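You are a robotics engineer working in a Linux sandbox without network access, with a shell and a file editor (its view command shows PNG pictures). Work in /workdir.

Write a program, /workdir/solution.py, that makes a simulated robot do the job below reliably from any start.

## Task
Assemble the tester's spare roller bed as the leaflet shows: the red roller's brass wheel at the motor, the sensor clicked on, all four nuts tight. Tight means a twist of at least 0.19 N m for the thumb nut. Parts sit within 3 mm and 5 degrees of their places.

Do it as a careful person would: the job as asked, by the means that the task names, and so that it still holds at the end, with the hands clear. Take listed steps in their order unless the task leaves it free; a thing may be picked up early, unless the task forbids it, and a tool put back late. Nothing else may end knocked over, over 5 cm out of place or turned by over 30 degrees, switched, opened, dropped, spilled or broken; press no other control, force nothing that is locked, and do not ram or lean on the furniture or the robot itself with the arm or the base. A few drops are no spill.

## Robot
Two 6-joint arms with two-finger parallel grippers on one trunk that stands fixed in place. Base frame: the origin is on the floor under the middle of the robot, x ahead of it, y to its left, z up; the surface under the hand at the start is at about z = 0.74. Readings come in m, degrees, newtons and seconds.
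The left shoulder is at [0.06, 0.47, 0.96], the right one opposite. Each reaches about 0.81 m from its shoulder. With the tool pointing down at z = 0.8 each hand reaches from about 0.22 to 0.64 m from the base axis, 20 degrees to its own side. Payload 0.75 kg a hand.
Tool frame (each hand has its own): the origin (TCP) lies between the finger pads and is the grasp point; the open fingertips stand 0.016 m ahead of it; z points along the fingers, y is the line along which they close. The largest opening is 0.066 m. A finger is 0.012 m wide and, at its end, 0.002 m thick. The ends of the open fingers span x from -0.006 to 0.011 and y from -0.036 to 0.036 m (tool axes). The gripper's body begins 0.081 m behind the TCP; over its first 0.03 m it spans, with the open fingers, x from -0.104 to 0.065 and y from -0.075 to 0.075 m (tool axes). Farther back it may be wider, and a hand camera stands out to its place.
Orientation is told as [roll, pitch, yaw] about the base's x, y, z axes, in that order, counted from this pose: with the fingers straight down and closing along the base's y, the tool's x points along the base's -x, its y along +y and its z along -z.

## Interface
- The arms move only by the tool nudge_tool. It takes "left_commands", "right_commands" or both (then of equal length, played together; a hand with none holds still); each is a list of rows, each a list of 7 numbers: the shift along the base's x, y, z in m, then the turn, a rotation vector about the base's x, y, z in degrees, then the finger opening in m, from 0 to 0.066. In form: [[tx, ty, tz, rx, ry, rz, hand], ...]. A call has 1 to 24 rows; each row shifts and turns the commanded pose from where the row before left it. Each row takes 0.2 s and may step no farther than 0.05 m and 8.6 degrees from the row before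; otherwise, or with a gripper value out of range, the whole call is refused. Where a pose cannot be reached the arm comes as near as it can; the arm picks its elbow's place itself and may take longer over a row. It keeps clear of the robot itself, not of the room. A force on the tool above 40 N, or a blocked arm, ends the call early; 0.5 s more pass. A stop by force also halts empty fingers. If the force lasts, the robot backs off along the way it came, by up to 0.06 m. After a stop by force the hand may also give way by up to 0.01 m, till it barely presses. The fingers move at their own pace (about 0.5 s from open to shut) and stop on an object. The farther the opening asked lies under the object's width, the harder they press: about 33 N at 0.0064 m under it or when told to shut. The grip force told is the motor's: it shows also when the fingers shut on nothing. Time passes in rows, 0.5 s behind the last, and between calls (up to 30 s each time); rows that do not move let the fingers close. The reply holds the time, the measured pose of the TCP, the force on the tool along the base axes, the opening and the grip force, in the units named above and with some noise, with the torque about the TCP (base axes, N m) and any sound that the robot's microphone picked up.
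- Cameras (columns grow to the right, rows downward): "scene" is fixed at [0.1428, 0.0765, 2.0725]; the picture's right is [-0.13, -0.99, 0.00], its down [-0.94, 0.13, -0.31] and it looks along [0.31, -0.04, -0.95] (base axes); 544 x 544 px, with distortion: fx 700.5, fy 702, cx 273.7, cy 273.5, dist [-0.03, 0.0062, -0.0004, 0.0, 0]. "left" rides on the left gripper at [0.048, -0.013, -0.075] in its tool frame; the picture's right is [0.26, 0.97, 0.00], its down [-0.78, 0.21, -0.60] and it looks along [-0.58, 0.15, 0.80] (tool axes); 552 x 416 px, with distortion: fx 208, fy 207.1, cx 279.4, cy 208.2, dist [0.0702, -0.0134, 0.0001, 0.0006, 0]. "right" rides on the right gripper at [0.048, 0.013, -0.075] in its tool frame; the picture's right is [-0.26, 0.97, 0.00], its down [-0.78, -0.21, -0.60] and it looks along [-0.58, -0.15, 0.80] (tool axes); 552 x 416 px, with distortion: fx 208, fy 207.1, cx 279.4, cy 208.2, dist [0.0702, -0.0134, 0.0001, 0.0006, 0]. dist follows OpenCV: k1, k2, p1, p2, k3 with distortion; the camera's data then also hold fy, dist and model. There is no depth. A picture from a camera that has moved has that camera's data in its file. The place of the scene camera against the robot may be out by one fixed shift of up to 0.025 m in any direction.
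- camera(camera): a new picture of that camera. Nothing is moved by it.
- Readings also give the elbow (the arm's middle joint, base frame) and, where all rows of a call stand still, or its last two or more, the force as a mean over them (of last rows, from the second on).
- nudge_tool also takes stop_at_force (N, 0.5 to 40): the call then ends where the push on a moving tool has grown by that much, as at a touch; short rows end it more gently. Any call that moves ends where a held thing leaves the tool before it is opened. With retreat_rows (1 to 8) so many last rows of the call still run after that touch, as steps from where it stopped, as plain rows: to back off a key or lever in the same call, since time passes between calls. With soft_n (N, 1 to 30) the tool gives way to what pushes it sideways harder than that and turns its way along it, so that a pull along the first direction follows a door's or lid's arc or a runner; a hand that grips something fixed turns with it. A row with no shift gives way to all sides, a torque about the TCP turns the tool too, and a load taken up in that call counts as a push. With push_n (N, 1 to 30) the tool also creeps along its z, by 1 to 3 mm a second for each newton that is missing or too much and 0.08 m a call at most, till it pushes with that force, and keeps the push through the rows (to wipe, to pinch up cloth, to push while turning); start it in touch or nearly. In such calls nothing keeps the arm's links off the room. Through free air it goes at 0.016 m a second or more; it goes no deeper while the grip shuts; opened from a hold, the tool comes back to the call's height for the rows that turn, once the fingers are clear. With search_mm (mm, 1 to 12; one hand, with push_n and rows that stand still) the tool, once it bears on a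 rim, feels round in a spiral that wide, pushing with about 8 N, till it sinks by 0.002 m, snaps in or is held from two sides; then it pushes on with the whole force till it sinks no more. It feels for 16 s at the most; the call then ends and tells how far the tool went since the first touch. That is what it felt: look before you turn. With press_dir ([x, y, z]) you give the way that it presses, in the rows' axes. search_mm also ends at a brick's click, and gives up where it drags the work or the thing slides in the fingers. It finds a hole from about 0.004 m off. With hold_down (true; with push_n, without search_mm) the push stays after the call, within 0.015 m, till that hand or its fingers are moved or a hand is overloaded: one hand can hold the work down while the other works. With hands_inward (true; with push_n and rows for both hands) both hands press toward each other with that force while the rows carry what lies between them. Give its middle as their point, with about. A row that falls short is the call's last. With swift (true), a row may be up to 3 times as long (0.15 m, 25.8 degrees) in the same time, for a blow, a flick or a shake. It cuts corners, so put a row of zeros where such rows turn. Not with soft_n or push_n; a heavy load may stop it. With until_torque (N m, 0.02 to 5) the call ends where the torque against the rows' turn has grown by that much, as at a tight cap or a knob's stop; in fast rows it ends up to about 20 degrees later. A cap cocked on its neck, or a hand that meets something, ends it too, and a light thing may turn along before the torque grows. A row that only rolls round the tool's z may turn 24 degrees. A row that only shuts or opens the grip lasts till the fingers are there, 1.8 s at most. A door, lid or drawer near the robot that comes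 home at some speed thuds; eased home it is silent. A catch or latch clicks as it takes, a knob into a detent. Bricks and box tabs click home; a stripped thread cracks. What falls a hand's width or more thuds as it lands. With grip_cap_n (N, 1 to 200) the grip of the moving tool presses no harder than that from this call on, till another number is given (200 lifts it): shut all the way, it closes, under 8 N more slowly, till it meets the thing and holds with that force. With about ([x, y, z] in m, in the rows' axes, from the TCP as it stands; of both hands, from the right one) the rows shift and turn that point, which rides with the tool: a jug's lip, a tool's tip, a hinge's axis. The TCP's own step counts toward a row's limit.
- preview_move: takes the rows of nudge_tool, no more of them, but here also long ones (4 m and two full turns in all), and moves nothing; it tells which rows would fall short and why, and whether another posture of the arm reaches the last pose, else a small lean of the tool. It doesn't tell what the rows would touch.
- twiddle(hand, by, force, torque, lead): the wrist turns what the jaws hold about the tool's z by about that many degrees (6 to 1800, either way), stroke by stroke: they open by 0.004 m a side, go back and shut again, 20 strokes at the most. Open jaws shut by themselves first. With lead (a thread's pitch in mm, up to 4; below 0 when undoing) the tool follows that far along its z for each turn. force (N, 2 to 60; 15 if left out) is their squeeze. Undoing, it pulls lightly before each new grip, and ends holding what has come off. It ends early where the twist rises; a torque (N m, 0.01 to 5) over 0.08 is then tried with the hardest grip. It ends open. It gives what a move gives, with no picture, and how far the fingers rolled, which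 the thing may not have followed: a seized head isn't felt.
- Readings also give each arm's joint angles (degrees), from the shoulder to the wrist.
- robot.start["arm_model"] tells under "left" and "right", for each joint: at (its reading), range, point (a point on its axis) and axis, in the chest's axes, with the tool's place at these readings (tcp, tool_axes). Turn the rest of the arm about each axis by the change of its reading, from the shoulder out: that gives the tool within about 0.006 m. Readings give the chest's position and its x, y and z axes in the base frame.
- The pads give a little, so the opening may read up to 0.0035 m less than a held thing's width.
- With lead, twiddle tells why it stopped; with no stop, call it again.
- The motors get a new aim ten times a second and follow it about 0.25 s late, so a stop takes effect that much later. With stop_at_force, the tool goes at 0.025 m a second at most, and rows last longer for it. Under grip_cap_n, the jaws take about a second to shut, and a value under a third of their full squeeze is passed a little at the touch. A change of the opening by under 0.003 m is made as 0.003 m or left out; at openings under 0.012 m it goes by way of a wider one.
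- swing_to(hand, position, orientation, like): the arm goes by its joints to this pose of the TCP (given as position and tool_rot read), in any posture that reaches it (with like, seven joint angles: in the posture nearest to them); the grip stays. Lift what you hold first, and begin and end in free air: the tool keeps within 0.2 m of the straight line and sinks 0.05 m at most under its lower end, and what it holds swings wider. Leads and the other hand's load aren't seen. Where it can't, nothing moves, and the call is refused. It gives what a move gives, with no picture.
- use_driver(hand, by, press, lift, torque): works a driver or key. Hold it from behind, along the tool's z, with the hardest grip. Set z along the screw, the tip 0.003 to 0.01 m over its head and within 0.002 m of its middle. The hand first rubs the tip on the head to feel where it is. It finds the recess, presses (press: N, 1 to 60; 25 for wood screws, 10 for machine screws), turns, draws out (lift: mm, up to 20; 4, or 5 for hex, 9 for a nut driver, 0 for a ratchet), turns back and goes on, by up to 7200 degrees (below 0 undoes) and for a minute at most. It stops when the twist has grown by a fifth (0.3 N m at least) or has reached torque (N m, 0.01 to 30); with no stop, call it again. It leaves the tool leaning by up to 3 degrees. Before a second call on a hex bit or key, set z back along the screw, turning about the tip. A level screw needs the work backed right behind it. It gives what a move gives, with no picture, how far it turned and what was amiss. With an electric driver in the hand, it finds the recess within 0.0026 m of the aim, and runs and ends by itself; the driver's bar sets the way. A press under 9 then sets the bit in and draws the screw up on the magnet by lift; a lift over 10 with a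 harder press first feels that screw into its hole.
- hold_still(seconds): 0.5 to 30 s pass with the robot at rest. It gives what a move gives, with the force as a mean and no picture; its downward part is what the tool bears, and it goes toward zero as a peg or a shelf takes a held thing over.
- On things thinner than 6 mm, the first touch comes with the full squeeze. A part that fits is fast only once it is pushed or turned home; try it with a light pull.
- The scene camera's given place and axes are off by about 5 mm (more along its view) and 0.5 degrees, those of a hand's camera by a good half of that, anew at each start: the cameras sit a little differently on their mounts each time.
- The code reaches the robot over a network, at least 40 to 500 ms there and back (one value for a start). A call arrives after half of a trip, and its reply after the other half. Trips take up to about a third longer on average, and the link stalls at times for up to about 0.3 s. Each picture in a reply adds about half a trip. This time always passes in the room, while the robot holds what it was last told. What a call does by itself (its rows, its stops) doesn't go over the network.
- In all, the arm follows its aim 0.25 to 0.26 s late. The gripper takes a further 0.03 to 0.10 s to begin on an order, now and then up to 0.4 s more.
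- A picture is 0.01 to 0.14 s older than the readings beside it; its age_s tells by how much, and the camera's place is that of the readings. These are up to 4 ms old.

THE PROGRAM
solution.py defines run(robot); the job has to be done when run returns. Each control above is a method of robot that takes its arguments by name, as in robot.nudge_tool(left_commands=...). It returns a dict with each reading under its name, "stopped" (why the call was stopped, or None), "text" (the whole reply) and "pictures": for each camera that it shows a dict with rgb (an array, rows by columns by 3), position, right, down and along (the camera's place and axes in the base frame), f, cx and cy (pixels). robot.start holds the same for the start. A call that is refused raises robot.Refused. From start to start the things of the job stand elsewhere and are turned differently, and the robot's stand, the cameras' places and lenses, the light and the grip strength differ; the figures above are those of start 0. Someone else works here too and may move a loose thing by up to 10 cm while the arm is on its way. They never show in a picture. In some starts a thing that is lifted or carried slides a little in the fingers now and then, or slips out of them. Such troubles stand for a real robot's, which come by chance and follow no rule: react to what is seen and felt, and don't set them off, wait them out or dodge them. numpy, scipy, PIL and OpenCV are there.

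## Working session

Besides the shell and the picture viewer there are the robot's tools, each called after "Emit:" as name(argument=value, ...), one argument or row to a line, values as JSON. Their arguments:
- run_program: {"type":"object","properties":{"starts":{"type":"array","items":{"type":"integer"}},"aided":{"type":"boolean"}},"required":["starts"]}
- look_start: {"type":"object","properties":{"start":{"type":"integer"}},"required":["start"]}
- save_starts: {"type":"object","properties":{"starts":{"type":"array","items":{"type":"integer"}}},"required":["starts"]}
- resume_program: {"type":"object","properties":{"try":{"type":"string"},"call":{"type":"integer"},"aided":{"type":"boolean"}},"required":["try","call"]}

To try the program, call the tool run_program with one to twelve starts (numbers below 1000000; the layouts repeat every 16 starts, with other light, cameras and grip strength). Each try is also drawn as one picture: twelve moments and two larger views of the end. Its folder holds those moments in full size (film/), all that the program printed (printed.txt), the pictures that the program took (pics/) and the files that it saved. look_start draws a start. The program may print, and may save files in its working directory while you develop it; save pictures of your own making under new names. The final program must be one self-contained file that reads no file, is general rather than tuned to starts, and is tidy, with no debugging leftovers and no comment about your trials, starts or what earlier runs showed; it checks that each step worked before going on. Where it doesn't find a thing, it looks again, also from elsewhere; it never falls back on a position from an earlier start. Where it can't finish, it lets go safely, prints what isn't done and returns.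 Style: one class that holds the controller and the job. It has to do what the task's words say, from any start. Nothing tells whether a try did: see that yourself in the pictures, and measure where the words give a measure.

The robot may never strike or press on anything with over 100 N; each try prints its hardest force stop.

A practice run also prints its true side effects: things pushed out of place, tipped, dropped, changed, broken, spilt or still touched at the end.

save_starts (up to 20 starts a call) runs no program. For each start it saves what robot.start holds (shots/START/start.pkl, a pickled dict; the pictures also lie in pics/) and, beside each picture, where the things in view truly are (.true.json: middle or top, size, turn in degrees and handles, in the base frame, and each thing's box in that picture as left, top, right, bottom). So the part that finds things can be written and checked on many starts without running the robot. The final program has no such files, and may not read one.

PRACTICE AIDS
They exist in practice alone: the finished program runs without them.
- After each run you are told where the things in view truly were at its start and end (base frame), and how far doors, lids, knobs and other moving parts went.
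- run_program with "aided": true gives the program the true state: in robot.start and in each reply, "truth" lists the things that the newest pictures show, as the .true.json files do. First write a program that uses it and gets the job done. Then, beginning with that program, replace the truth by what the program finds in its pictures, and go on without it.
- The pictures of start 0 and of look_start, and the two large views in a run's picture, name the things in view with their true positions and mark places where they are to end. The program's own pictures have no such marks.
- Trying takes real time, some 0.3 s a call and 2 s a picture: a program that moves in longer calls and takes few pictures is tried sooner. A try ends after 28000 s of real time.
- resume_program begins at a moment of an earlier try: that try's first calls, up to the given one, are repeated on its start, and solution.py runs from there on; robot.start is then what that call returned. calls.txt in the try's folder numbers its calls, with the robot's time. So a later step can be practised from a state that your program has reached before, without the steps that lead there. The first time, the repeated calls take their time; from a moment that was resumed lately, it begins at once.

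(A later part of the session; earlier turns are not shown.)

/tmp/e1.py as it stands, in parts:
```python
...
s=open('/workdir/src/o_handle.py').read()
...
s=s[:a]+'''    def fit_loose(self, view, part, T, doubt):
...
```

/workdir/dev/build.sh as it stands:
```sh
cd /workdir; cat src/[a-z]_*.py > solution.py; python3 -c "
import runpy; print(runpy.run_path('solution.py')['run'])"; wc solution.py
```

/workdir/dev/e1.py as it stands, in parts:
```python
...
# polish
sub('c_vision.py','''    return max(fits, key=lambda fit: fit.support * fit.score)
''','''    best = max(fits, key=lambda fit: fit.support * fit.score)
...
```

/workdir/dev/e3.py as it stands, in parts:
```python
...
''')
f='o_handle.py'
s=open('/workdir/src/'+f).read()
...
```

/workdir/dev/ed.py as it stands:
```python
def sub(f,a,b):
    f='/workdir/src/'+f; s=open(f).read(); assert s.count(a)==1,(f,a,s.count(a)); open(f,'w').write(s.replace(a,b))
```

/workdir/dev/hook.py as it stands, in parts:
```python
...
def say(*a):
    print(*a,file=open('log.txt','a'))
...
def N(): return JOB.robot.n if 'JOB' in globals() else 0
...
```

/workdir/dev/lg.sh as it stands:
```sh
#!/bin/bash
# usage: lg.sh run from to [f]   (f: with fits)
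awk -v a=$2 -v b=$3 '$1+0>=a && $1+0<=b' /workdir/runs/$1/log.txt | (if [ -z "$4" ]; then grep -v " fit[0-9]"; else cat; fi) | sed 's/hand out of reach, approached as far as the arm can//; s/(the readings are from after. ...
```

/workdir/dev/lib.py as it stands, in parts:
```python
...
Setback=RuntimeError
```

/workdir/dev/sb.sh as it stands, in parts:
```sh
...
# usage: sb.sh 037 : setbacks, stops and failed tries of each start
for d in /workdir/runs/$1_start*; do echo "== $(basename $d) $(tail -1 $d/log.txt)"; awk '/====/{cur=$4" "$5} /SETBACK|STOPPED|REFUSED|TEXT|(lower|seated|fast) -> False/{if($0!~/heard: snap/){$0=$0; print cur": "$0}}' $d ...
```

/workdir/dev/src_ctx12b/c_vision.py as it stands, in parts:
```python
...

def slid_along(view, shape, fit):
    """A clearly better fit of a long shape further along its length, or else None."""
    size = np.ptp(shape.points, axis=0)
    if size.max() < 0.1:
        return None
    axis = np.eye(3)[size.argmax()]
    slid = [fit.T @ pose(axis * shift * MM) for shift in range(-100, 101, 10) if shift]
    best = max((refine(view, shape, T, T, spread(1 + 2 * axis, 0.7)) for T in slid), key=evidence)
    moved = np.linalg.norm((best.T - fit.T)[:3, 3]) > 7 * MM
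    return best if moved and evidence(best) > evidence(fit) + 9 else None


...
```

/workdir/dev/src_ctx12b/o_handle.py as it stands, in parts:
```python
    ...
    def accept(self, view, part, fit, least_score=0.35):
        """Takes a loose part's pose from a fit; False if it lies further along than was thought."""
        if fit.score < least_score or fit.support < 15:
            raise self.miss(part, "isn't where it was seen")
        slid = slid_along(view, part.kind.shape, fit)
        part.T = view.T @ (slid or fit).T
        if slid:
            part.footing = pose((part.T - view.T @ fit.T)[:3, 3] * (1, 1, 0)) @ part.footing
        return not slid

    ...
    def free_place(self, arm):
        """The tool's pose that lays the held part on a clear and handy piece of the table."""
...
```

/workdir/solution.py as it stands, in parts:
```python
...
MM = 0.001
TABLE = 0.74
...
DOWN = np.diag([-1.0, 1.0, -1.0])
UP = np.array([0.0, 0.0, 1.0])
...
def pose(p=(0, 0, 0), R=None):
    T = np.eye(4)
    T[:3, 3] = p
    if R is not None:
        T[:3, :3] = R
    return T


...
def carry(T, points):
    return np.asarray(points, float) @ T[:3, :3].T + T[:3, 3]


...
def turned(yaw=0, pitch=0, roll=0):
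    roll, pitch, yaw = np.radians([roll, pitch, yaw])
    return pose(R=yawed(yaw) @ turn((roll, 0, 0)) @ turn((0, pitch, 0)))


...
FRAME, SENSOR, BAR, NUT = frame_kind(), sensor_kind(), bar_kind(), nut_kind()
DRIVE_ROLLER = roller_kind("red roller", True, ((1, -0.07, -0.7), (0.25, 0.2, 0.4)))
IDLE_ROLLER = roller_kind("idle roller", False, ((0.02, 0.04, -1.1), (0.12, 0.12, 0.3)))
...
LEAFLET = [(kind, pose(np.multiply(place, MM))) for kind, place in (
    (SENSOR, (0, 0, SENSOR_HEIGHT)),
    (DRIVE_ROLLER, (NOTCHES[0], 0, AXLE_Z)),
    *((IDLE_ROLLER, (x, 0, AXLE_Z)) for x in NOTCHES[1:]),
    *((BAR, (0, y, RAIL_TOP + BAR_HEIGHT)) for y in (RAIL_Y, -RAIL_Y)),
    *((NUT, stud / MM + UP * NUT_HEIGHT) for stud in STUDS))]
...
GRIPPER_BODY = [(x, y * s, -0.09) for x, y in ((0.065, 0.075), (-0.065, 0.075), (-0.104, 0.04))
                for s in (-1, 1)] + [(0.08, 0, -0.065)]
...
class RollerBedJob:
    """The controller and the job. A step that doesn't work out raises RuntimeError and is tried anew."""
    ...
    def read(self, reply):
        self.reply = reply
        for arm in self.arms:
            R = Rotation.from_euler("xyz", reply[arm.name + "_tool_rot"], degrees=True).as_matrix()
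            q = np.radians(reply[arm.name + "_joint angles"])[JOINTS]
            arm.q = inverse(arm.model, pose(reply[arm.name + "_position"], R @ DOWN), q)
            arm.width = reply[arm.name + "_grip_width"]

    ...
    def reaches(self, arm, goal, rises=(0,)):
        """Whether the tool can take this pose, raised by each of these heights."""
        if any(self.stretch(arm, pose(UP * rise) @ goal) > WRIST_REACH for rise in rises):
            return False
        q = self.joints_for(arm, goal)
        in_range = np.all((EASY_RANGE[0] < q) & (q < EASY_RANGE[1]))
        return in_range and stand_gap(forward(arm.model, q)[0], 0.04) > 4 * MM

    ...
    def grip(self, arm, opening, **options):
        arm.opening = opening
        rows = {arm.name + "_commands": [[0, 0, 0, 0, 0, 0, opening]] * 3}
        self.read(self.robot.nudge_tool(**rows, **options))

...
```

View /workdir/pics/a.png

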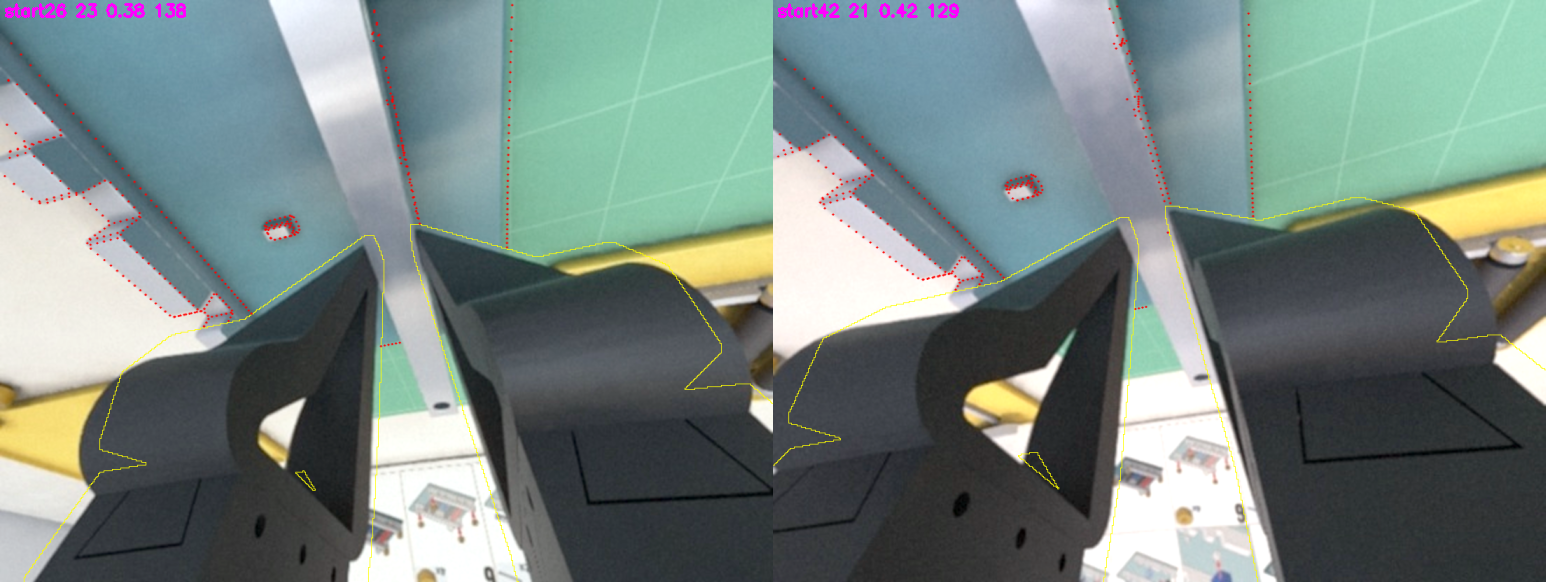

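```bash
cd /workdir; cat > /tmp/e.py <<'EOF'
import sys; sys.path.insert(0,'dev')
from ed import sub
sub('c_vision.py','def slid_along(view, shape, fit):','def slid_along(view, shape, fit, least=7 * MM):')
sub('c_vision.py','(best.T - fit.T)[:3, 3]) > 7 * MM','(best.T - fit.T)[:3, 3]) > least')
sub('o_handle.py','''        slid = slid_along(view, part.kind.shape, fit)
        part.T = view.T''','''        slid = slid_along(view, part.kind.shape, fit, 14 * MM)
        part.T = view.T''')
EOF
python3 /tmp/e.py; cat > dev/x9.py <<'EOF'
exec(open('/workdir/dev/hook.py').read())
# sensor and nuts only; the sensor and three nuts are laid down on their side or dropped tilted
LEAFLET[:]=[(k,T) for k,T in LEAFLET if k in (SENSOR,NUT)]
_survey=RollerBedJob.spot_parts
def spot_parts(s,view,kinds):
    keep=LEAFLET[:]
    LEAFLET.extend([(DRIVE_ROLLER,0)]+[(IDLE_ROLLER,0)]*3+[(BAR,0)]*2)
    try: return _survey(s,view,kinds)
    finally: LEAFLET[:]=keep
RollerBedJob.spot_parts=spot_parts
RollerBedJob.screw_down=lambda s,n:None
_travel=RollerBedJob.travel; DROPS={0,1,2,3}; RNG=None
def travel(s,arm,goal):
    global RNG
    if RNG is None: RNG=np.random.default_rng(int(s.robot.start['pictures']['scene']['rgb'].sum()))
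    i=len(s.fitted)
    if arm.held and i in DROPS and traceback.extract_stack()[-2].name=='fit_part':
        DROPS.discard(i); P=s.free_place(arm)[:3,3]
        for _ in range(200):
            T=pose(P+UP*RNG.uniform(.04,.08))@turned(RNG.uniform(0,360),RNG.uniform(25,60))@turned(RNG.uniform(0,360))@pose(R=DOWN)
            if s.reaches(arm,T,(0,.03)) and carry(T,GRIPPER_BODY)[:,2].min()>TABLE+.05: break
        _travel(s,arm,T); s.grip(arm,arm.width+0.008); say(N(),'SETBACK in INJECTED DROP',arm.held.kind.name,P*1e3); s.grip(arm,0)
        raise Setback('dropped')
    return _travel(s,arm,goal)
RollerBedJob.travel=travel
EOF
echo "exec(open('/workdir/dev/x9.py').read())" > solution.py; python3 -c "
import runpy; runpy.run_path('solution.py')"
```

```text
(no output)
```

Emit:
run_program(
  starts=[202,213,16,17,19,20,22,24],
  aided=true,
)

```text
start 202: the program ran to its end; ended at 1235 s after 548 calls; force stops 0; side effects: none; picture: runs/050_start202/film.png
truly, at the start (base frame, m): roller bed frame middle [0.576, -0.051, 0.77], turned 17.0 degrees; drive roller middle [0.546, 0.184, 0.759], turned -93.0 degrees; idle roller middle [0.542, 0.28, 0.759], turned -93.0 degrees; idle roller middle [0.54, 0.232, 0.759], turned -93.0 degrees; idle roller middle [0.535, 0.136, 0.759], turned -93.0 degrees; clamp bar middle [0.577, -0.447, 0.758], turned -88.0 degrees; clamp bar middle [0.67, -0.345, 0.757], turned -72.0 degrees; speed sensor middle [0.375, -0.423, 0.752], turned 63.0 degrees; thumb nut middle [0.515, -0.233, 0.751], turned 90.0 degrees; thumb nut middle [0.493, -0.285, 0.751], turned 90.0 degrees; thumb nut middle [0.436, -0.352, 0.747], turned -28.0 degrees; thumb nut middle [0.471, -0.412, 0.751], turned 68.0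 degrees; roller tray middle [0.539, 0.207, 0.748], turned -93.0 degrees; clamp tray middle [0.56, -0.335, 0.746], turned -90.0 degrees
truly, at the end (base frame, m): roller bed frame middle [0.349, -0.009, 0.77], turned -1.0 degrees; drive roller middle [0.267, 0.356, 0.751], turned -173.0 degrees; idle roller middle [0.542, 0.28, 0.759], turned -93.0 degrees; idle roller middle [0.54, 0.232, 0.759], turned -93.0 degrees; idle roller middle [0.535, 0.136, 0.759], turned -93.0 degrees; clamp bar middle [0.577, -0.447, 0.758], turned -88.0 degrees; clamp bar middle [0.671, -0.345, 0.757], turned -72.0 degrees; speed sensor middle [0.349, -0.027, 0.765], turned 0.0 degrees; thumb nut middle [0.25, -0.087, 0.807], turned 72.0 degrees; thumb nut middle [0.448, 0.033, 0.807], turned 63.0 degrees; thumb nut middle [0.252, 0.035, 0.807], turned 26.0 degrees; thumb nut middle [0.446, -0.089, 0.807], turned 7.0 degrees; playmat middle [0.536, 0.462, 0.76], its own corners [[0.465, 0.556, 0.745], [0.482, 0.379, 0.746], [0.608, 0.367, 0.778], [0.596, 0.556, 0.745]], 29% lying open; mat tray middle [0.535, 0.465, 0.757], turned -90.0 degrees; clamp tray middle [0.56, -0.334, 0.746], turned -90.0 degrees; roller tray middle [0.539, 0.207, 0.748], turned -93.0 degrees
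The roller bed is assembled.

start 213: the program ran to its end; ended at 1069 s after 455 calls; force stops 0; side effects: none; picture: runs/050_start213/film.png
truly, at the start (base frame, m): roller bed frame middle [0.417, 0.027, 0.77], turned 178.0 degrees; drive roller middle [0.554, 0.239, 0.759], turned -89.0 degrees; idle roller middle [0.545, 0.334, 0.759], turned -89.0 degrees; idle roller middle [0.546, 0.286, 0.759], turned -89.0 degrees; idle roller middle [0.547, 0.19, 0.759], turned -89.0 degrees; clamp bar middle [0.524, -0.264, 0.758], turned 97.0 degrees; clamp bar middle [0.58, -0.285, 0.758], turned -90.0 degrees; speed sensor middle [0.455, -0.385, 0.756], turned -90.0 degrees; thumb nut middle [0.465, -0.183, 0.751], turned 90.0 degrees; thumb nut middle [0.443, -0.235, 0.751], turned 90.0 degrees; thumb nut middle [0.448, -0.332, 0.751], turned -92.0 degrees; thumb nut middle [0.363, -0.344, 0.747], turned -167.0 degrees; clamp tray middle [0.51, -0.285, 0.746], turned -90.0 degrees; roller tray middle [0.546, 0.261, 0.748], turned -89.0 degrees
truly, at the end (base frame, m): roller bed frame middle [0.362, -0.004, 0.77], turned -176.0 degrees; drive roller middle [0.554, 0.239, 0.759], turned -89.0 degrees; idle roller middle [0.545, 0.334, 0.759], turned -89.0 degrees; idle roller middle [0.546, 0.286, 0.759], turned -89.0 degrees; idle roller middle [0.547, 0.19, 0.759], turned -89.0 degrees; clamp bar middle [0.524, -0.264, 0.758], turned 97.0 degrees; clamp bar middle [0.58, -0.285, 0.758], turned -90.0 degrees; speed sensor middle [0.36, 0.015, 0.765], turned 4.0 degrees; thumb nut middle [0.259, 0.069, 0.807], turned -28.0 degrees; thumb nut middle [0.462, -0.04, 0.807], turned 95.0 degrees; thumb nut middle [0.454, 0.082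, 0.807], turned 2.0 degrees; thumb nut middle [0.267, -0.052, 0.807], turned 20.0 degrees; playmat middle [0.486, 0.512, 0.76], its own corners [[0.415, 0.606, 0.745], [0.432, 0.429, 0.746], [0.558, 0.417, 0.778], [0.546, 0.606, 0.745]], 29% lying open; mat tray middle [0.485, 0.515, 0.757], turned -90.0 degrees; red plug middle [0.295, 0.733, 0.746], turned 0.0 degrees; yellow plug middle [0.195, 0.728, 0.746], turned 0.0 degrees
The roller bed is assembled.

start 16: the program ran to its end; ended at 1040 s after 375 calls; force stops 0; side effects: bed nut on the floor; picture: runs/050_start16/film.png
truly, at the start (base frame, m): roller bed frame middle [0.536, 0.031, 0.77], turned -90.0 degrees; drive roller middle [0.612, 0.284, 0.759], turned -83.0 degrees; idle roller middle [0.593, 0.378, 0.759], turned -83.0 degrees; idle roller middle [0.599, 0.331, 0.759], turned -83.0 degrees; idle roller middle [0.61, 0.235, 0.759], turned -83.0 degrees; clamp bar middle [0.58, -0.235, 0.758], turned -90.0 degrees; clamp bar middle [0.661, -0.219, 0.758], turned 108.0 degrees; speed sensor middle [0.479, -0.35, 0.756], turned -95.0 degrees; thumb nut middle [0.515, -0.133, 0.751], turned 90.0 degrees; thumb nut middle [0.493, -0.185, 0.751], turned 90.0 degrees; thumb nut middle [0.436, -0.257, 0.747], turned -140.0 degrees; thumb nut middle [0.493, -0.289, 0.751], turned 90.0 degrees; roller tray middle [0.602, 0.306, 0.748], turned -83.0 degrees
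truly, at the end (base frame, m): roller bed frame middle [0.343, 0.022, 0.77], turned -90.0 degrees; drive roller middle [0.612, 0.284, 0.759], turned -83.0 degrees; idle roller middle [0.593, 0.378, 0.759], turned -83.0 degrees; idle roller middle [0.599, 0.331, 0.759], turned -83.0 degrees; idle roller middle [0.61, 0.235, 0.759], turned -83.0 degrees; clamp bar middle [0.58, -0.235, 0.758], turned -90.0 degrees; clamp bar middle [0.661, -0.219, 0.758], turned 108.0 degrees; speed sensor middle [0.325, 0.022, 0.765], turned 89.0 degrees; thumb nut middle [0.39, 0.249, 0.747], turned -25.0 degrees; thumb nut middle [0.263, -0.076, 0.807], turned -31.0 degrees; thumb nut middle [0.385, -0.076, 0.807], turned 89.0 degrees; playmat middle [0.536, 0.562, 0.76], its own corners [[0.465, 0.656, 0.745], [0.483, 0.478, 0.746], [0.608, 0.467, 0.778], [0.596, 0.656, 0.745]], 29% lying open; mat tray middle [0.535, 0.565, 0.757], turned -90.0 degrees; roller tray middle [0.602, 0.306, 0.748], turned -83.0 degrees; clamp tray middle [0.56, -0.235, 0.746], turned -90.0 degrees
The roller bed is assembled.

start 17: the program ran to its end; ended at 762 s after 320 calls; force stops 0; side effects: none; picture: runs/050_start17/film.png
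truly, at the start (base frame, m): roller bed frame middle [0.515, -0.01, 0.77], turned -171.0 degrees; drive roller middle [0.529, 0.25, 0.759], turned -77.0 degrees; idle roller middle [0.5, 0.342, 0.759], turned -77.0 degrees; idle roller middle [0.511, 0.295, 0.759], turned -77.0 degrees; idle roller middle [0.533, 0.202, 0.759], turned -77.0 degrees; clamp bar middle [0.53, -0.285, 0.758], turned -90.0 degrees; clamp bar middle [0.58, -0.285, 0.758], turned -90.0 degrees; speed sensor middle [0.455, -0.385, 0.756], turned -90.0 degrees; thumb nut middle [0.465, -0.183, 0.751], turned 90.0 degrees; thumb nut middle [0.443, -0.235, 0.751], turned 90.0 degrees; thumb nut middle [0.465, -0.287, 0.751], turned 90.0 degrees; thumb nut middle [0.392, -0.339, 0.747], turned 19.0 degrees; roller tray middle [0.517, 0.271, 0.748], turned -77.0 degrees; clamp tray middle [0.51, -0.285, 0.746], turned -90.0 degrees
truly, at the end (base frame, m): roller bed frame middle [0.359, -0.022, 0.77], turned 180.0 degrees; drive roller middle [0.529, 0.25, 0.759], turned -77.0 degrees; idle roller middle [0.5, 0.342, 0.759], turned -77.0 degrees; idle roller middle [0.511, 0.295, 0.759], turned -77.0 degrees; idle roller middle [0.533, 0.202, 0.759], turned -77.0 degrees; clamp bar middle [0.53, -0.285, 0.758], turned -90.0 degrees; clamp bar middle [0.58, -0.285, 0.758], turned -90.0 degrees; speed sensor middle [0.359, -0.003, 0.765], turned 180.0 degrees; thumb nut middle [0.261, -0.064, 0.807], turned 104.0 degrees; thumb nut middle [0.457, -0.065, 0.807], turned 92.0 degrees; thumb nut middle [0.457, 0.057, 0.807], turned 107.0 degrees; thumb nut middle [0.261, 0.058, 0.807], turned 104.0 degrees; playmat middle [0.486, 0.512, 0.76], its own corners [[0.415, 0.606, 0.745], [0.433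, 0.428, 0.746], [0.558, 0.417, 0.778], [0.546, 0.606, 0.745]], 29% lying open; mat tray middle [0.485, 0.515, 0.757], turned -90.0 degrees; red plug middle [0.295, 0.732, 0.746], turned 0.0 degrees; clamp tray middle [0.51, -0.285, 0.746], turned -90.0 degrees
The roller bed is assembled.

start 19: the program ran to its end; ended at 591 s after 297 calls; force stops 0; side effects: none; picture: runs/050_start19/film.png
truly, at the start (base frame, m): roller bed frame middle [0.502, 0.001, 0.77], turned -78.0 degrees; drive roller middle [0.564, 0.253, 0.759], turned -96.0 degrees; idle roller middle [0.567, 0.349, 0.759], turned -96.0 degrees; idle roller middle [0.562, 0.301, 0.759], turned -96.0 degrees; idle roller middle [0.551, 0.206, 0.759], turned -96.0 degrees; clamp bar middle [0.58, -0.285, 0.758], turned -90.0 degrees; clamp bar middle [0.659, -0.161, 0.758], turned -98.0 degrees; speed sensor middle [0.505, -0.385, 0.756], turned -90.0 degrees; thumb nut middle [0.515, -0.183, 0.751], turned 90.0 degrees; thumb nut middle [0.493, -0.235, 0.751], turned 90.0 degrees; thumb nut middle [0.335, -0.295, 0.747], turned -155.0 degrees; thumb nut middle [0.437, -0.326, 0.747], turned 3.0 degrees; clamp tray middle [0.56, -0.285, 0.746], turned -90.0 degrees; roller tray middle [0.559, 0.276, 0.748], turned -96.0 degrees
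truly, at the end (base frame, m): roller bed frame middle [0.354, -0.004, 0.77], turned -90.0 degrees; drive roller middle [0.564, 0.253, 0.759], turned -96.0 degrees; idle roller middle [0.567, 0.349, 0.759], turned -96.0 degrees; idle roller middle [0.562, 0.301, 0.759], turned -96.0 degrees; idle roller middle [0.551, 0.206, 0.759], turned -96.0 degrees; clamp bar middle [0.58, -0.285, 0.758], turned -90.0 degrees; clamp bar middle [0.659, -0.161, 0.758], turned -98.0 degrees; speed sensor middle [0.335, -0.004, 0.765], turned -90.0 degrees; thumb nut middle [0.396, -0.102, 0.807], turned 87.0 degrees; thumb nut middle [0.274, -0.102, 0.807], turned -78.0 degrees; thumb nut middle [0.274, 0.094, 0.807], turned -63.0 degrees; thumb nut middle [0.396, 0.094, 0.807], turned -31.0 degrees; playmat middle [0.536, 0.512, 0.76], its own corners [[0.465, 0.606, 0.745], [0.482, 0.429, 0.746], [0.608, 0.417, 0.778], [0.596, 0.606, 0.745]], 29% lying open; mat tray middle [0.535, 0.515, 0.757], turned -90.0 degrees; clamp tray middle [0.56, -0.285, 0.746], turned -90.0 degrees; roller tray middle [0.559, 0.276, 0.748], turned -96.0 degrees
The roller bed is assembled.

start 20: the program ran to its end; ended at 1573 s after 911 calls; force stops 0; side effects: none; picture: runs/050_start20/film.png
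truly, at the start (base frame, m): roller bed frame middle [0.573, 0.027, 0.77], turned 5.0 degrees; drive roller middle [0.568, 0.295, 0.759], turned -87.0 degrees; idle roller middle [0.556, 0.39, 0.759], turned -87.0 degrees; idle roller middle [0.558, 0.342, 0.759], turned -87.0 degrees; idle roller middle [0.562, 0.247, 0.759], turned -87.0 degrees; clamp bar middle [0.522, -0.264, 0.758], turned -89.0 degrees; clamp bar middle [0.625, -0.26, 0.756], turned -112.0 degrees; speed sensor middle [0.348, -0.315, 0.752], turned -136.0 degrees; thumb nut middle [0.465, -0.133, 0.751], turned 90.0 degrees; thumb nut middle [0.443, -0.185, 0.751], turned 90.0 degrees; thumb nut middle [0.451, -0.226, 0.751], turned 167.0 degrees; thumb nut middle [0.353, -0.232, 0.747], turned -62.0 degrees; roller tray middle [0.559, 0.317, 0.748], turned -87.0 degrees; clamp tray middle [0.51, -0.235, 0.746], turned -90.0 degrees; playmat middle [0.486, 0.562, 0.76], its own corners [[0.415, 0.656, 0.745], [0.433, 0.478, 0.746], [0.558, 0.467, 0.778], [0.546, 0.656, 0.745]], 29% lying open
truly, at the end (base frame, m): roller bed frame middle [0.365, 0.018, 0.77], turned 0.0 degrees; drive roller middle [0.568, 0.295, 0.759], turned -87.0 degrees; idle roller middle [0.556, 0.39, 0.759], turned -87.0 degrees; idle roller middle [0.558, 0.342, 0.759], turned -87.0 degrees; idle roller middle [0.562, 0.247, 0.759], turned -87.0 degrees; clamp bar middle [0.522, -0.264, 0.758], turned -89.0 degrees; clamp bar middle [0.625, -0.26, 0.756], turned -112.0 degrees; speed sensor middle [0.341, -0.138, 0.752], turned -33.0 degrees; thumb nut middle [0.465, -0.133, 0.751], turned 90.0 degrees; thumb nut middle [0.443, -0.185, 0.751], turned 90.0 degrees; thumb nut middle [0.451, -0.226, 0.751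], turned 167.0 degrees; thumb nut middle [0.353, -0.232, 0.747], turned -62.0 degrees; playmat middle [0.486, 0.562, 0.76], its own corners [[0.415, 0.656, 0.745], [0.433, 0.478, 0.746], [0.558, 0.467, 0.778], [0.546, 0.656, 0.745]], 29% lying open; mat tray middle [0.485, 0.565, 0.757], turned -90.0 degrees; roller tray middle [0.559, 0.317, 0.748], turned -87.0 degrees; clamp tray middle [0.51, -0.235, 0.746], turned -90.0 degrees
Stopped: the sensor won't go on. Not done: sensor, thumb nut, thumb nut, thumb nut, thumb nut

start 22: the program ran to its end; ended at 2040 s after 978 calls; force stops 0; side effects: none; picture: runs/050_start22/film.png
truly, at the start (base frame, m): roller bed frame middle [0.552, 0.052, 0.77], turned -81.0 degrees; drive roller middle [0.478, 0.309, 0.759], turned -89.0 degrees; idle roller middle [0.469, 0.405, 0.759], turned -89.0 degrees; idle roller middle [0.47, 0.357, 0.759], turned -89.0 degrees; idle roller middle [0.472, 0.261, 0.759], turned -89.0 degrees; clamp bar middle [0.53, -0.235, 0.758], turned -90.0 degrees; clamp bar middle [0.58, -0.235, 0.758], turned -90.0 degrees; speed sensor middle [0.331, -0.299, 0.752], turned 178.0 degrees; thumb nut middle [0.465, -0.133, 0.751], turned 90.0 degrees; thumb nut middle [0.443, -0.185, 0.751], turned 90.0 degrees; thumb nut middle [0.391, -0.215, 0.747], turned 129.0 degrees; thumb nut middle [0.443, -0.289, 0.751], turned 90.0 degrees; roller tray middle [0.47, 0.332, 0.748], turned -89.0 degrees; clamp tray middle [0.51, -0.235, 0.746], turned -90.0 degrees
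truly, at the end (base frame, m): 
Stopped: the sensor won't go on. Not done: sensor, thumb nut, thumb nut, thumb nut, thumb nut

start 24: the program ran to its end; ended at 1528 s after 536 calls; force stops 0; side effects: none; picture: runs/050_start24/film.png
truly, at the start (base frame, m): roller bed frame middle [0.546, -0.016, 0.77], turned 3.0 degrees; drive roller middle [0.588, 0.235, 0.759], turned -111.0 degrees; idle roller middle [0.615, 0.327, 0.759], turned -111.0 degrees; idle roller middle [0.598, 0.283, 0.759], turned -111.0 degrees; idle roller middle [0.563, 0.193, 0.759], turned -111.0 degrees; clamp bar middle [0.58, -0.285, 0.758], turned -90.0 degrees; clamp bar middle [0.63, -0.285, 0.758], turned -90.0 degrees; speed sensor middle [0.437, -0.403, 0.752], turned 117.0 degrees; thumb nut middle [0.515, -0.183, 0.751], turned 90.0 degrees; thumb nut middle [0.493, -0.235, 0.751], turned 90.0 degrees; thumb nut middle [0.487, -0.294, 0.751], turned -21.0 degrees; thumb nut middle [0.405, -0.345, 0.747], turned -83.0 degrees; roller tray middle [0.589, 0.259, 0.748], turned -111.0 degrees; clamp tray middle [0.56, -0.285, 0.746], turned -90.0 degrees
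truly, at the end (base frame, m): roller bed frame middle [0.366, 0.01, 0.77], turned -1.0 degrees; drive roller middle [0.242, 0.385, 0.751], turned -110.0 degrees; idle roller middle [0.615, 0.327, 0.759], turned -111.0 degrees; idle roller middle [0.598, 0.283, 0.759], turned -111.0 degrees; idle roller middle [0.563, 0.193, 0.759], turned -111.0 degrees; clamp bar middle [0.58, -0.285, 0.758], turned -90.0 degrees; clamp bar middle [0.627, -0.283, 0.758], turned -93.0 degrees; speed sensor middle [0.366, -0.008, 0.765], turned -1.0 degrees; thumb nut middle [0.465, 0.052, 0.807], turned -80.0 degrees; thumb nut middle [0.463, -0.07, 0.807], turned -3.0 degrees; thumb nut middle [0.267, -0.068, 0.807], turned -34.0 degrees; thumb nut middle [0.269, 0.054, 0.807], turned 12.0 degrees; playmat middle [0.536, 0.512, 0.76], its own corners [[0.465, 0.606, 0.745], [0.483, 0.428, 0.746], [0.608, 0.417, 0.778], [0.596, 0.606, 0.745]], 29% lying open; mat tray middle [0.535, 0.515, 0.757], turned -90.0 degrees; clamp tray middle [0.56, -0.285, 0.746], turned -90.0 degrees; roller tray middle [0.589, 0.259, 0.748], turned -111.0 degrees
The roller bed is assembled.
```

```bash
cd /workdir; sh dev/build.sh >/dev/null; cp -r src dev/src_ctx12c; for s in 20 22; do echo "=== $s"; grep -E "SETBACK|STOPPED|pick r|pick l|pick ->|free_place" runs/050_start$s/log.txt | sed 's/(the readings are.*//; s/  */ /g' | cut -c1-110 | head -14; done; dev/lg.sh 050_start20 72 100 f | cut -c1-130 | head -50
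```

```text
=== 20
55 pick right [ 349.37 -316.94 761.67] tilt 0 lean 0 roll -0 yaw -47
58 SETBACK in accept : the sensor isn't where it was seen
66 pick right [ 301.28 -263.7 761.39] tilt 1 lean 1 roll -0 yaw -46
72 pick -> 0.0193 [ 0. -0.36 0.34 0.05 -0.02 -0.02]
73 free_place -> [ 0.3 -0.14 0.76] lean 2 roll -0 yaw 60
77 SETBACK in INJECTED DROP sensor [ 299.67 -140.05 763.67]
78 SETBACK in fit_part : dropped
88 pick right [ 336.98 -159.58 748.47] tilt 90 lean 6 roll 0 yaw 92
95 pick -> 0.0292 [-0.66 0. 0.38 0.14 -0.1 -0.16]
95 free_place -> [ 0.29 -0.17 0.76] lean 6 roll 0 yaw 60
107 pick right [ 286.02 -182.98 749.51] tilt 90 lean 1 roll -1 yaw 59
113 pick -> 0.029 [-0.02 0. 0.26 0.13 -0.19 0.07]
113 free_place -> [ 0.31 -0.15 0.76] lean 0 roll 0 yaw 60
125 pick right [ 299.31 -162.03 749.64] tilt 90 lean 1 roll -1 yaw 60
=== 22
54 pick right [ 329.46 -301.46 762.77] tilt 1 lean 1 roll 0 yaw 88
60 pick -> 0.019 [ 0. 0.35 -0.34 -0.01 0.04 0.1 ]
61 free_place -> [ 0.46 -0.42 0.76] lean 1 roll 0 yaw -0
64 SETBACK in INJECTED DROP sensor [ 458.37 -419.93 764.32]
65 SETBACK in fit_part : dropped
74 pick right [ 393.73 -457.27 747.47] tilt 90 lean 36 roll 1 yaw 111
80 pick -> 0.0292 [-0.13 0. -0.35 -0.11 -0.09 -0.19]
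80 free_place -> [ 0.46 -0.43 0.77] lean 36 roll 0 yaw 90
92 pick right [ 463.16 -427.78 760.62] tilt 0 lean 0 roll -0 yaw -7
98 pick -> 0.019 [-0. 0.04 0.22 -0.02 -0.12 0.07]
169 SETBACK in fit_part : the sensor won't go on
172 free_place -> [ 0.46 -0.42 0.76] lean 1 roll -0 yaw -0
184 pick right [ 459.72 -420.19 761.57] tilt 1 lean 1 roll 0 yaw 0
190 pick -> 0.0187 [-0. 1.09 0.24 0.08 -0.2 0.18]
72 pick -> 0.0193 [ 0. -0.36 0.34 0.05 -0.02 -0.02]
73 fit34 sensor score 0.72 sup 61 [-0.26 0.17 0.29 2.16 -0.13 -0.35]
73 free_place -> [ 0.3 -0.14 0.76] lean 2 roll -0 yaw 60
77 SETBACK in INJECTED DROP sensor [ 299.67 -140.05 763.67]
78 SETBACK in fit_part : dropped
78 recover t166
84 fit35 frame score 0.74 sup 1174 [-0.67 0.27 -0.77 -0.01 0.13 -0.02]
84 find_frame -> [ 0.37 -0. -0. ]
85 spot_parts -> scene ssor(340 -173 1.80) rler(563 291 1.68) iler(558 387 1.62) iler(565 243 1.59) iler(561 339 1.57) cbar(528 -2
85 fit_part ==== sensor [0. 0.] t177
87 fit36 sensor score 0.47 sup 68 [ 6.97 4.95 -1.58 0.71 0.05 0.7 ]
87 fit37 sensor score 0.84 sup 117 [ 3.23 2.54 4.85 -0.26 -0.22 0.47]
87 fit38 sensor score 0.85 sup 94 [ 2.86 -2.56 -4.98 -0.35 0.27 -0.43]
87 fit39 sensor score 0.61 sup 67 [ 7.01 10.44 -9.56 -0.7 0.75 0.23]
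87 fit40 sensor score 0.70 sup 98 [ 6.92 -8.02 4.89 0.4 0.79 0.1 ]
87 fit41 sensor score 0.55 sup 79 [-6.67 9.31 9.14 0.49 0.88 -0.31]
87 fit42 sensor score 0.70 sup 78 [-6.79 -6.74 -5.05 -0.46 0.99 -0.12]
87 fit43 sensor score 0.60 sup 67 [ 6.95 -5.13 1.82 0.65 -0.09 -0.67]
88 pick right [ 336.98 -159.58 748.47] tilt 90 lean 6 roll 0 yaw 92
89 fit44 sensor score 0.81 sup 90 [-0.28 1.15 0.09 -0.87 0.59 0.07]
89 sidestep -> 0
91 fit45 sensor score 0.76 sup 68 [ 0.25 -0.2 0.32 0.39 0.44 -0.2 ]
95 pick -> 0.0292 [-0.66 0. 0.38 0.14 -0.1 -0.16]
95 free_place -> [ 0.29 -0.17 0.76] lean 6 roll 0 yaw 60
```

```bash
cd /workdir; grep -E "SETBACK|pick r|free_place" runs/050_start20/log.txt | sed 's/  */ /g' | cut -c1-90 | sed -n 9,24p; grep -n -A16 "^def sensor_shape" src/b_models.py; dev/lg.sh 050_start22 90 112 f | cut -c1-110 | head -32; i=$(grep -E "^(9[01]) +fit[0-9]+ sensor" runs/050_start22/log.txt | head -1 | sed 's/.*fit\([0-9]*\) .*/\1/'); echo $i; N=1 B=170,90,400,300 Z=2 C=4 python3 dev/sf.py 050_start20:37 45 050_start22:$i $((i+9))
```

```text
107 pick right [ 286.02 -182.98 749.51] tilt 90 lean 1 roll -1 yaw 59
113 free_place -> [ 0.31 -0.15 0.76] lean 0 roll 0 yaw 60
125 pick right [ 299.31 -162.03 749.64] tilt 90 lean 1 roll -1 yaw 60
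131 free_place -> [ 0.32 -0.17 0.76] lean 0 roll 0 yaw 90
142 pick right [ 320.76 -155.17 748.66] tilt 90 lean 24 roll 0 yaw 90
148 free_place -> [ 0.44 -0.43 0.77] lean 48 roll 0 yaw 90
160 pick right [ 441.94 -431.61 760.94] tilt 0 lean 0 roll 0 yaw 1
227 SETBACK in fit_part : the sensor won't go on
230 free_place -> [ 0.46 -0.42 0.76] lean 0 roll -0 yaw -0
262 pick right [ 462.35 -418.59 759.17] tilt 0 lean 8 roll 0 yaw 3
333 SETBACK in fit_part : the sensor won't go on
336 free_place -> [ 0.34 -0.14 0.76] lean 9 roll 0 yaw 60
348 pick right [ 340.28 -141.23 763.06] tilt 1 lean 8 roll -1 yaw 59
419 SETBACK in fit_part : the sensor won't go on
422 free_place -> [ 0.28 -0.16 0.77] lean 6 roll 0 yaw 60
435 pick right [ 280.95 -158.86 761.42] tilt 1 lean 7 roll -0 yaw 60
112:def sensor_shape():
113-    """Origin in the middle of the top."""
114-    shape = new_shape(2)
115-    add_box(shape, (-9.7, 9.7), (-14.8, 14.8), (-SENSOR_HEIGHT, 0))
116-    for y in (-7, 7):
117-        add_circle(shape, (0, y, 0.55), 3.25)
118-    return finished(shape)
119-
120-
121-def roller_shape(wheel):
122-    """Origin in the middle of the body, the axis along y, the brass wheel at +y."""
123-    shape = new_shape(3)
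124-    add_rod(shape, (0, -51.3, 0), (0, 51.3, 0), 9.95)
125-    for s in (-1, 1):
126-        add_rod(shape, (0, s * 55.05, 0), (0, s * 62.8, 0), 7.9)
127-    if wheel:
128-        add_rod(shape, (0, 71.8, 0), (0, 79.6, 0), 12.1)
91 fit35 sensor score 0.71 sup 101 [ 3.68 3.51 -4.68 0.11 0.13 3.08]
91 fit36 sensor score 0.70 sup 97 [-2.26 5.68 1.48 -3.17 0.3 0.16]
91 fit37 sensor score 0.70 sup 77 [-2.2 -4.31 -1.69 -3.28 -0.25 -0.18]
91 fit38 sensor score 0.77 sup 85 [ 4.23 -8. -5.93 0.18 3.37 -0.57]
91 fit39 sensor score 0.64 sup 89 [ 9.74 -2.66 1.26 0.36 3.27 -0.09]
91 fit40 sensor score 0.64 sup 92 [-2.86 -7.89 5.92 -0.36 3.36 0.56]
91 fit41 sensor score 0.63 sup 70 [-8.46 -2.27 -1.45 -0.44 3.42 0.12]
91 fit42 sensor score 0.85 sup 94 [ 3.62 -3.54 4.73 0.1 -0.18 -3.12]
92 pick right [ 463.16 -427.78 760.62] tilt 0 lean 0 roll -0 yaw -7
93 fit43 sensor score 0.68 sup 98 [-0.06 0.13 -0.3 0.07 0.48 -0.23]
93 sidestep -> 0
95 fit44 sensor score 0.66 sup 94 [ 0.22 0.38 1.03 -0.56 0.13 0.13]
98 pick -> 0.019 [-0. 0.04 0.22 -0.02 -0.12 0.07]
99 fit45 sensor score 0.59 sup 48 [-0.06 0.08 1. -1.28 0.02 0.02]
101 fit46 sensor score 0.59 sup 47 [-0.02 -0.49 1.06 0.78 0. -0.21]
101 fit47 frame score 0.67 sup 301 [-1.59 -3.99 -0.37 -0.09 0.02 0.09]
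103 fit48 sensor score 0.50 sup 40 [ 0.02 -0.24 1.73 0.3 0.11 0.25]
103 fit49 frame score 0.71 sup 223 [-0.05 -0.33 0.09 -0.05 0.24 0.13]
108 lower -> False [ 0.5 2.56 6.66 0.67 -0.18 -0.02] lean 0 roll 0 yaw 0 [-3.6, -6.2, 7.1]
110 fit50 sensor score 0.48 sup 39 [-0.05 -0.59 0.57 0.52 -0.05 -0.03]
110 fit51 frame score 0.69 sup 207 [-0.45 -0.2 0.04 -0.01 0.2 0.08]
35
```

View /workdir/pics/a.png

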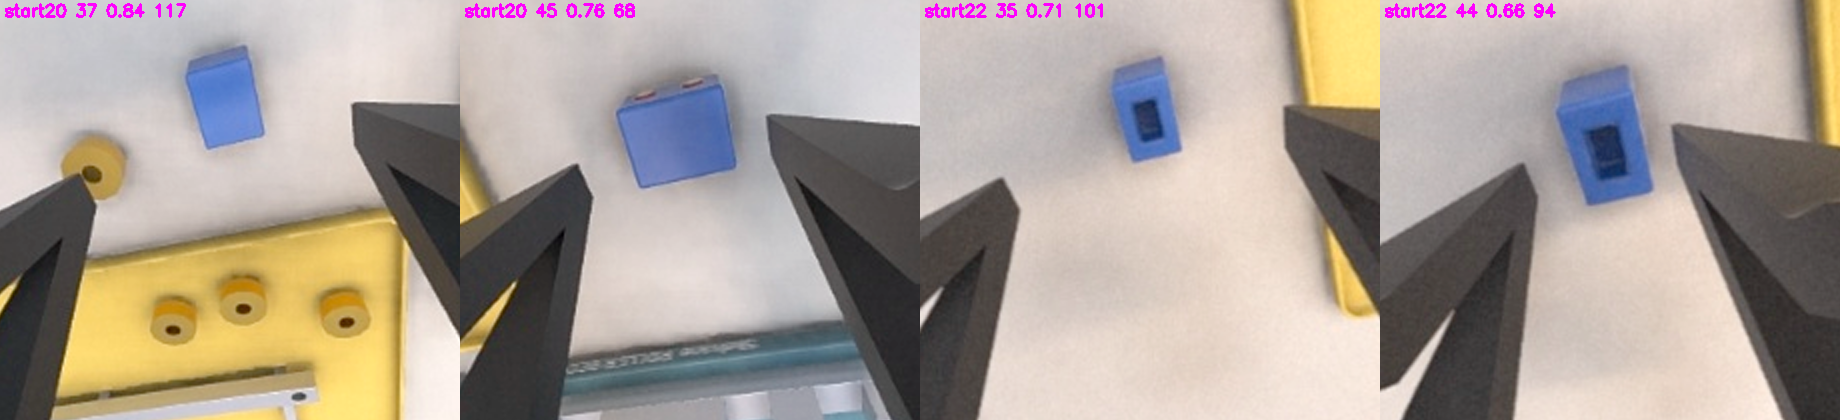

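```bash
cd /workdir; grep -E "SETBACK|STOPPED|pick r|pick l|pick ->|free_place|holds_fast|TRUE" runs/050_start16/log.txt | sed 's/(the readings are.*//; s/  */ /g' | cut -c1-100 | tail -n 34; sed -n 1,111p src/b_models.py | grep -n -E "def |peg|PEG" ; sed -n '/^def add_box/,/^def add_circle/p;/^def frame_shape/,/^def sensor_shape/p' src/b_models.py
```

```text
184 pick -> 0.0192 [-0. 0.66 -0.24 -0.03 -0.08 0.14]
202 pick right [ 438.18 -255.06 754.8 ] tilt 0 lean 16 roll -0 yaw 0
208 pick -> 0.023 [-0.35 0. -0.52 -0.24 0.13 -0.07]
209 free_place -> [ 0.39 -0.16 0.76] lean 17 roll 0 yaw 30
211 SETBACK in INJECTED DROP thumb nut [ 393.43 -163.96 760.3 ]
212 SETBACK in fit_part : dropped
222 pick right [ 496.61 -184.16 756.11] tilt 3 lean 19 roll -1 yaw 26
228 pick -> 0.0232 [ 0.02 0.02 -0.88 -0.12 -0.08 -0.01]
241 holds_fast -> True
247 pick right [ 517.97 -132.66 757.14] tilt 1 lean 32 roll -0 yaw 57
254 pick -> 0.0232 [-0.25 -0.25 -0.12 -0.07 -0.01 0.02]
255 free_place -> [ 0.39 -0.16 0.76] lean 17 roll 5 yaw 13
258 SETBACK in INJECTED DROP thumb nut [ 391.87 -162.58 763.97]
259 SETBACK in fit_part : dropped
268 pick right [ 421.15 -222.48 752.72] tilt 0 lean 32 roll 0 yaw -70
274 pick -> 0.0249 [-0.48 -0.28 -0.61 0.03 0.15 0.02]
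284 holds_fast -> True
291 pick right [ 376.08 -251.45 745.73] tilt 95 lean 35 roll 0 yaw -91
297 pick -> 0.0232 [-0. -0.67 0.79 -0. 0.03 -0.41]
297 free_place -> [ 0.39 -0.29 0.76] lean 42 roll 0 yaw -60
309 pick left [320.15 114.32 770.16] tilt 0 lean 8 roll -0 yaw 11
315 pick -> 0.0232 [-0.42 0. 0.66 0.14 0.1 0.2 ]
316 free_place -> [0.42 0.24 0.76] lean 8 roll -0 yaw -30
318 SETBACK in INJECTED DROP thumb nut [417.27 241.9 760.49]
319 SETBACK in fit_part : dropped
328 pick right [ 394.81 -293.04 752.63] tilt 0 lean 0 roll -0 yaw -16
334 pick -> 0.023 [-0.21 -0.06 0.48 -0.2 0.01 -0.04]
344 holds_fast -> True
350 pick right [ 494.3 -286.9 759.14] tilt 0 lean 0 roll -0 yaw 20
357 pick -> 0.0232 [ 0.1 -0.17 0.47 -0.17 -0.05 0.2 ]
368 holds_fast -> True
 TRUE speed sensor [ 0. 0.5 12. ] yaw 179 tilt 0
 TRUE thumb nut [ 98. -61.5 54. ] yaw 59 tilt 0
 TRUE thumb nut [98. 60.5 54. ] yaw 179 tilt 0
3:def new_shape(step):
7:def between(a, b, count):
11:def add_line(shape, a, b):
18:def add_prism(shape, outline, depth):
27:def add_box(shape, xs, ys, zs):
33:def circle(centre, axis, radius, count):
40:def add_circle(shape, centre, radius, axis=UP):
46:def add_rod(shape, a, b, radius):
56:def with_planes(shape):
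63:def finished(shape):
69:def joined(placed):
79:def surface(shape, T):
90:def frame_shape():
91:    """Origin on the plate under the sensor's peg; the motor is at -x on the +y side."""
def add_box(shape, xs, ys, zs):
    add_prism(shape, [(xs[i], ys[j], zs[0]) for i, j in ((0, 0), (1, 0), (1, 1), (0, 1))],
              (0, 0, zs[1] - zs[0]))
    shape.solids.append(list(product(xs, ys, zs)))


def circle(centre, axis, radius, count):
    u = unit(np.cross(axis, (1.0, 0, 0)))
    angles = 2 * np.pi * (np.arange(count) + 0.5) / count
    spokes = np.outer(np.cos(angles), u) + np.outer(np.sin(angles), np.cross(axis, u))
    return centre + radius * spokes, np.cross(axis, spokes)


def add_circle(shape, centre, radius, axis=UP):
def frame_shape():
    """Origin on the plate under the sensor's peg; the motor is at -x on the +y side."""
    shape = new_shape(3)
    add_box(shape, (-113.7, 113.7), (-77, 113.7), (-11, 0))
    sides = [-110] + [x + s * 8.45 for x in NOTCHES for s in (-1, 1)] + [110]
    teeth = [[(a, 10.6), (a, 25.2), (a + 1.4, RAIL_TOP), (b - 1.4, RAIL_TOP), (b, 25.2), (b, 10.6)]
             for a, b in zip(sides[::2], sides[1::2])]
    foot = [(sides[-1], 0), (sides[0], 0)]
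    for y in (-RAIL_Y, RAIL_Y):
        add_prism(shape, [(x, y - 8, z) for x, z in foot + sum(teeth, [])[1:-1]], (0, 16, 0))
        for outline in teeth + [foot + [teeth[0][0], teeth[-1][-1]]]:
            shape.solids.append([(x, y + s, z) for x, z in outline for s in (-8, 8)])
        for x in (-STUD_X, STUD_X):
            add_rod(shape, (x, y, RAIL_TOP), (x, y, STUD_TOP - 0.9), 3.75)
            add_circle(shape, (x, y, STUD_TOP + 0.1), 2.95)
    add_box(shape, (-3.9, 3.9), (-7, 7), (0, 6.1))
    add_box(shape, (-3, 3), (-6, 6), (6.1, 8))
    add_rod(shape, (-86.2, 82.9, 19), (-86.2, 110.9, 19), 11.8)
    add_rod(shape, (-86.2, 71.8, 19), (-86.2, 80.2, 19), 5.3)
    return finished(shape)


def sensor_shape():
```

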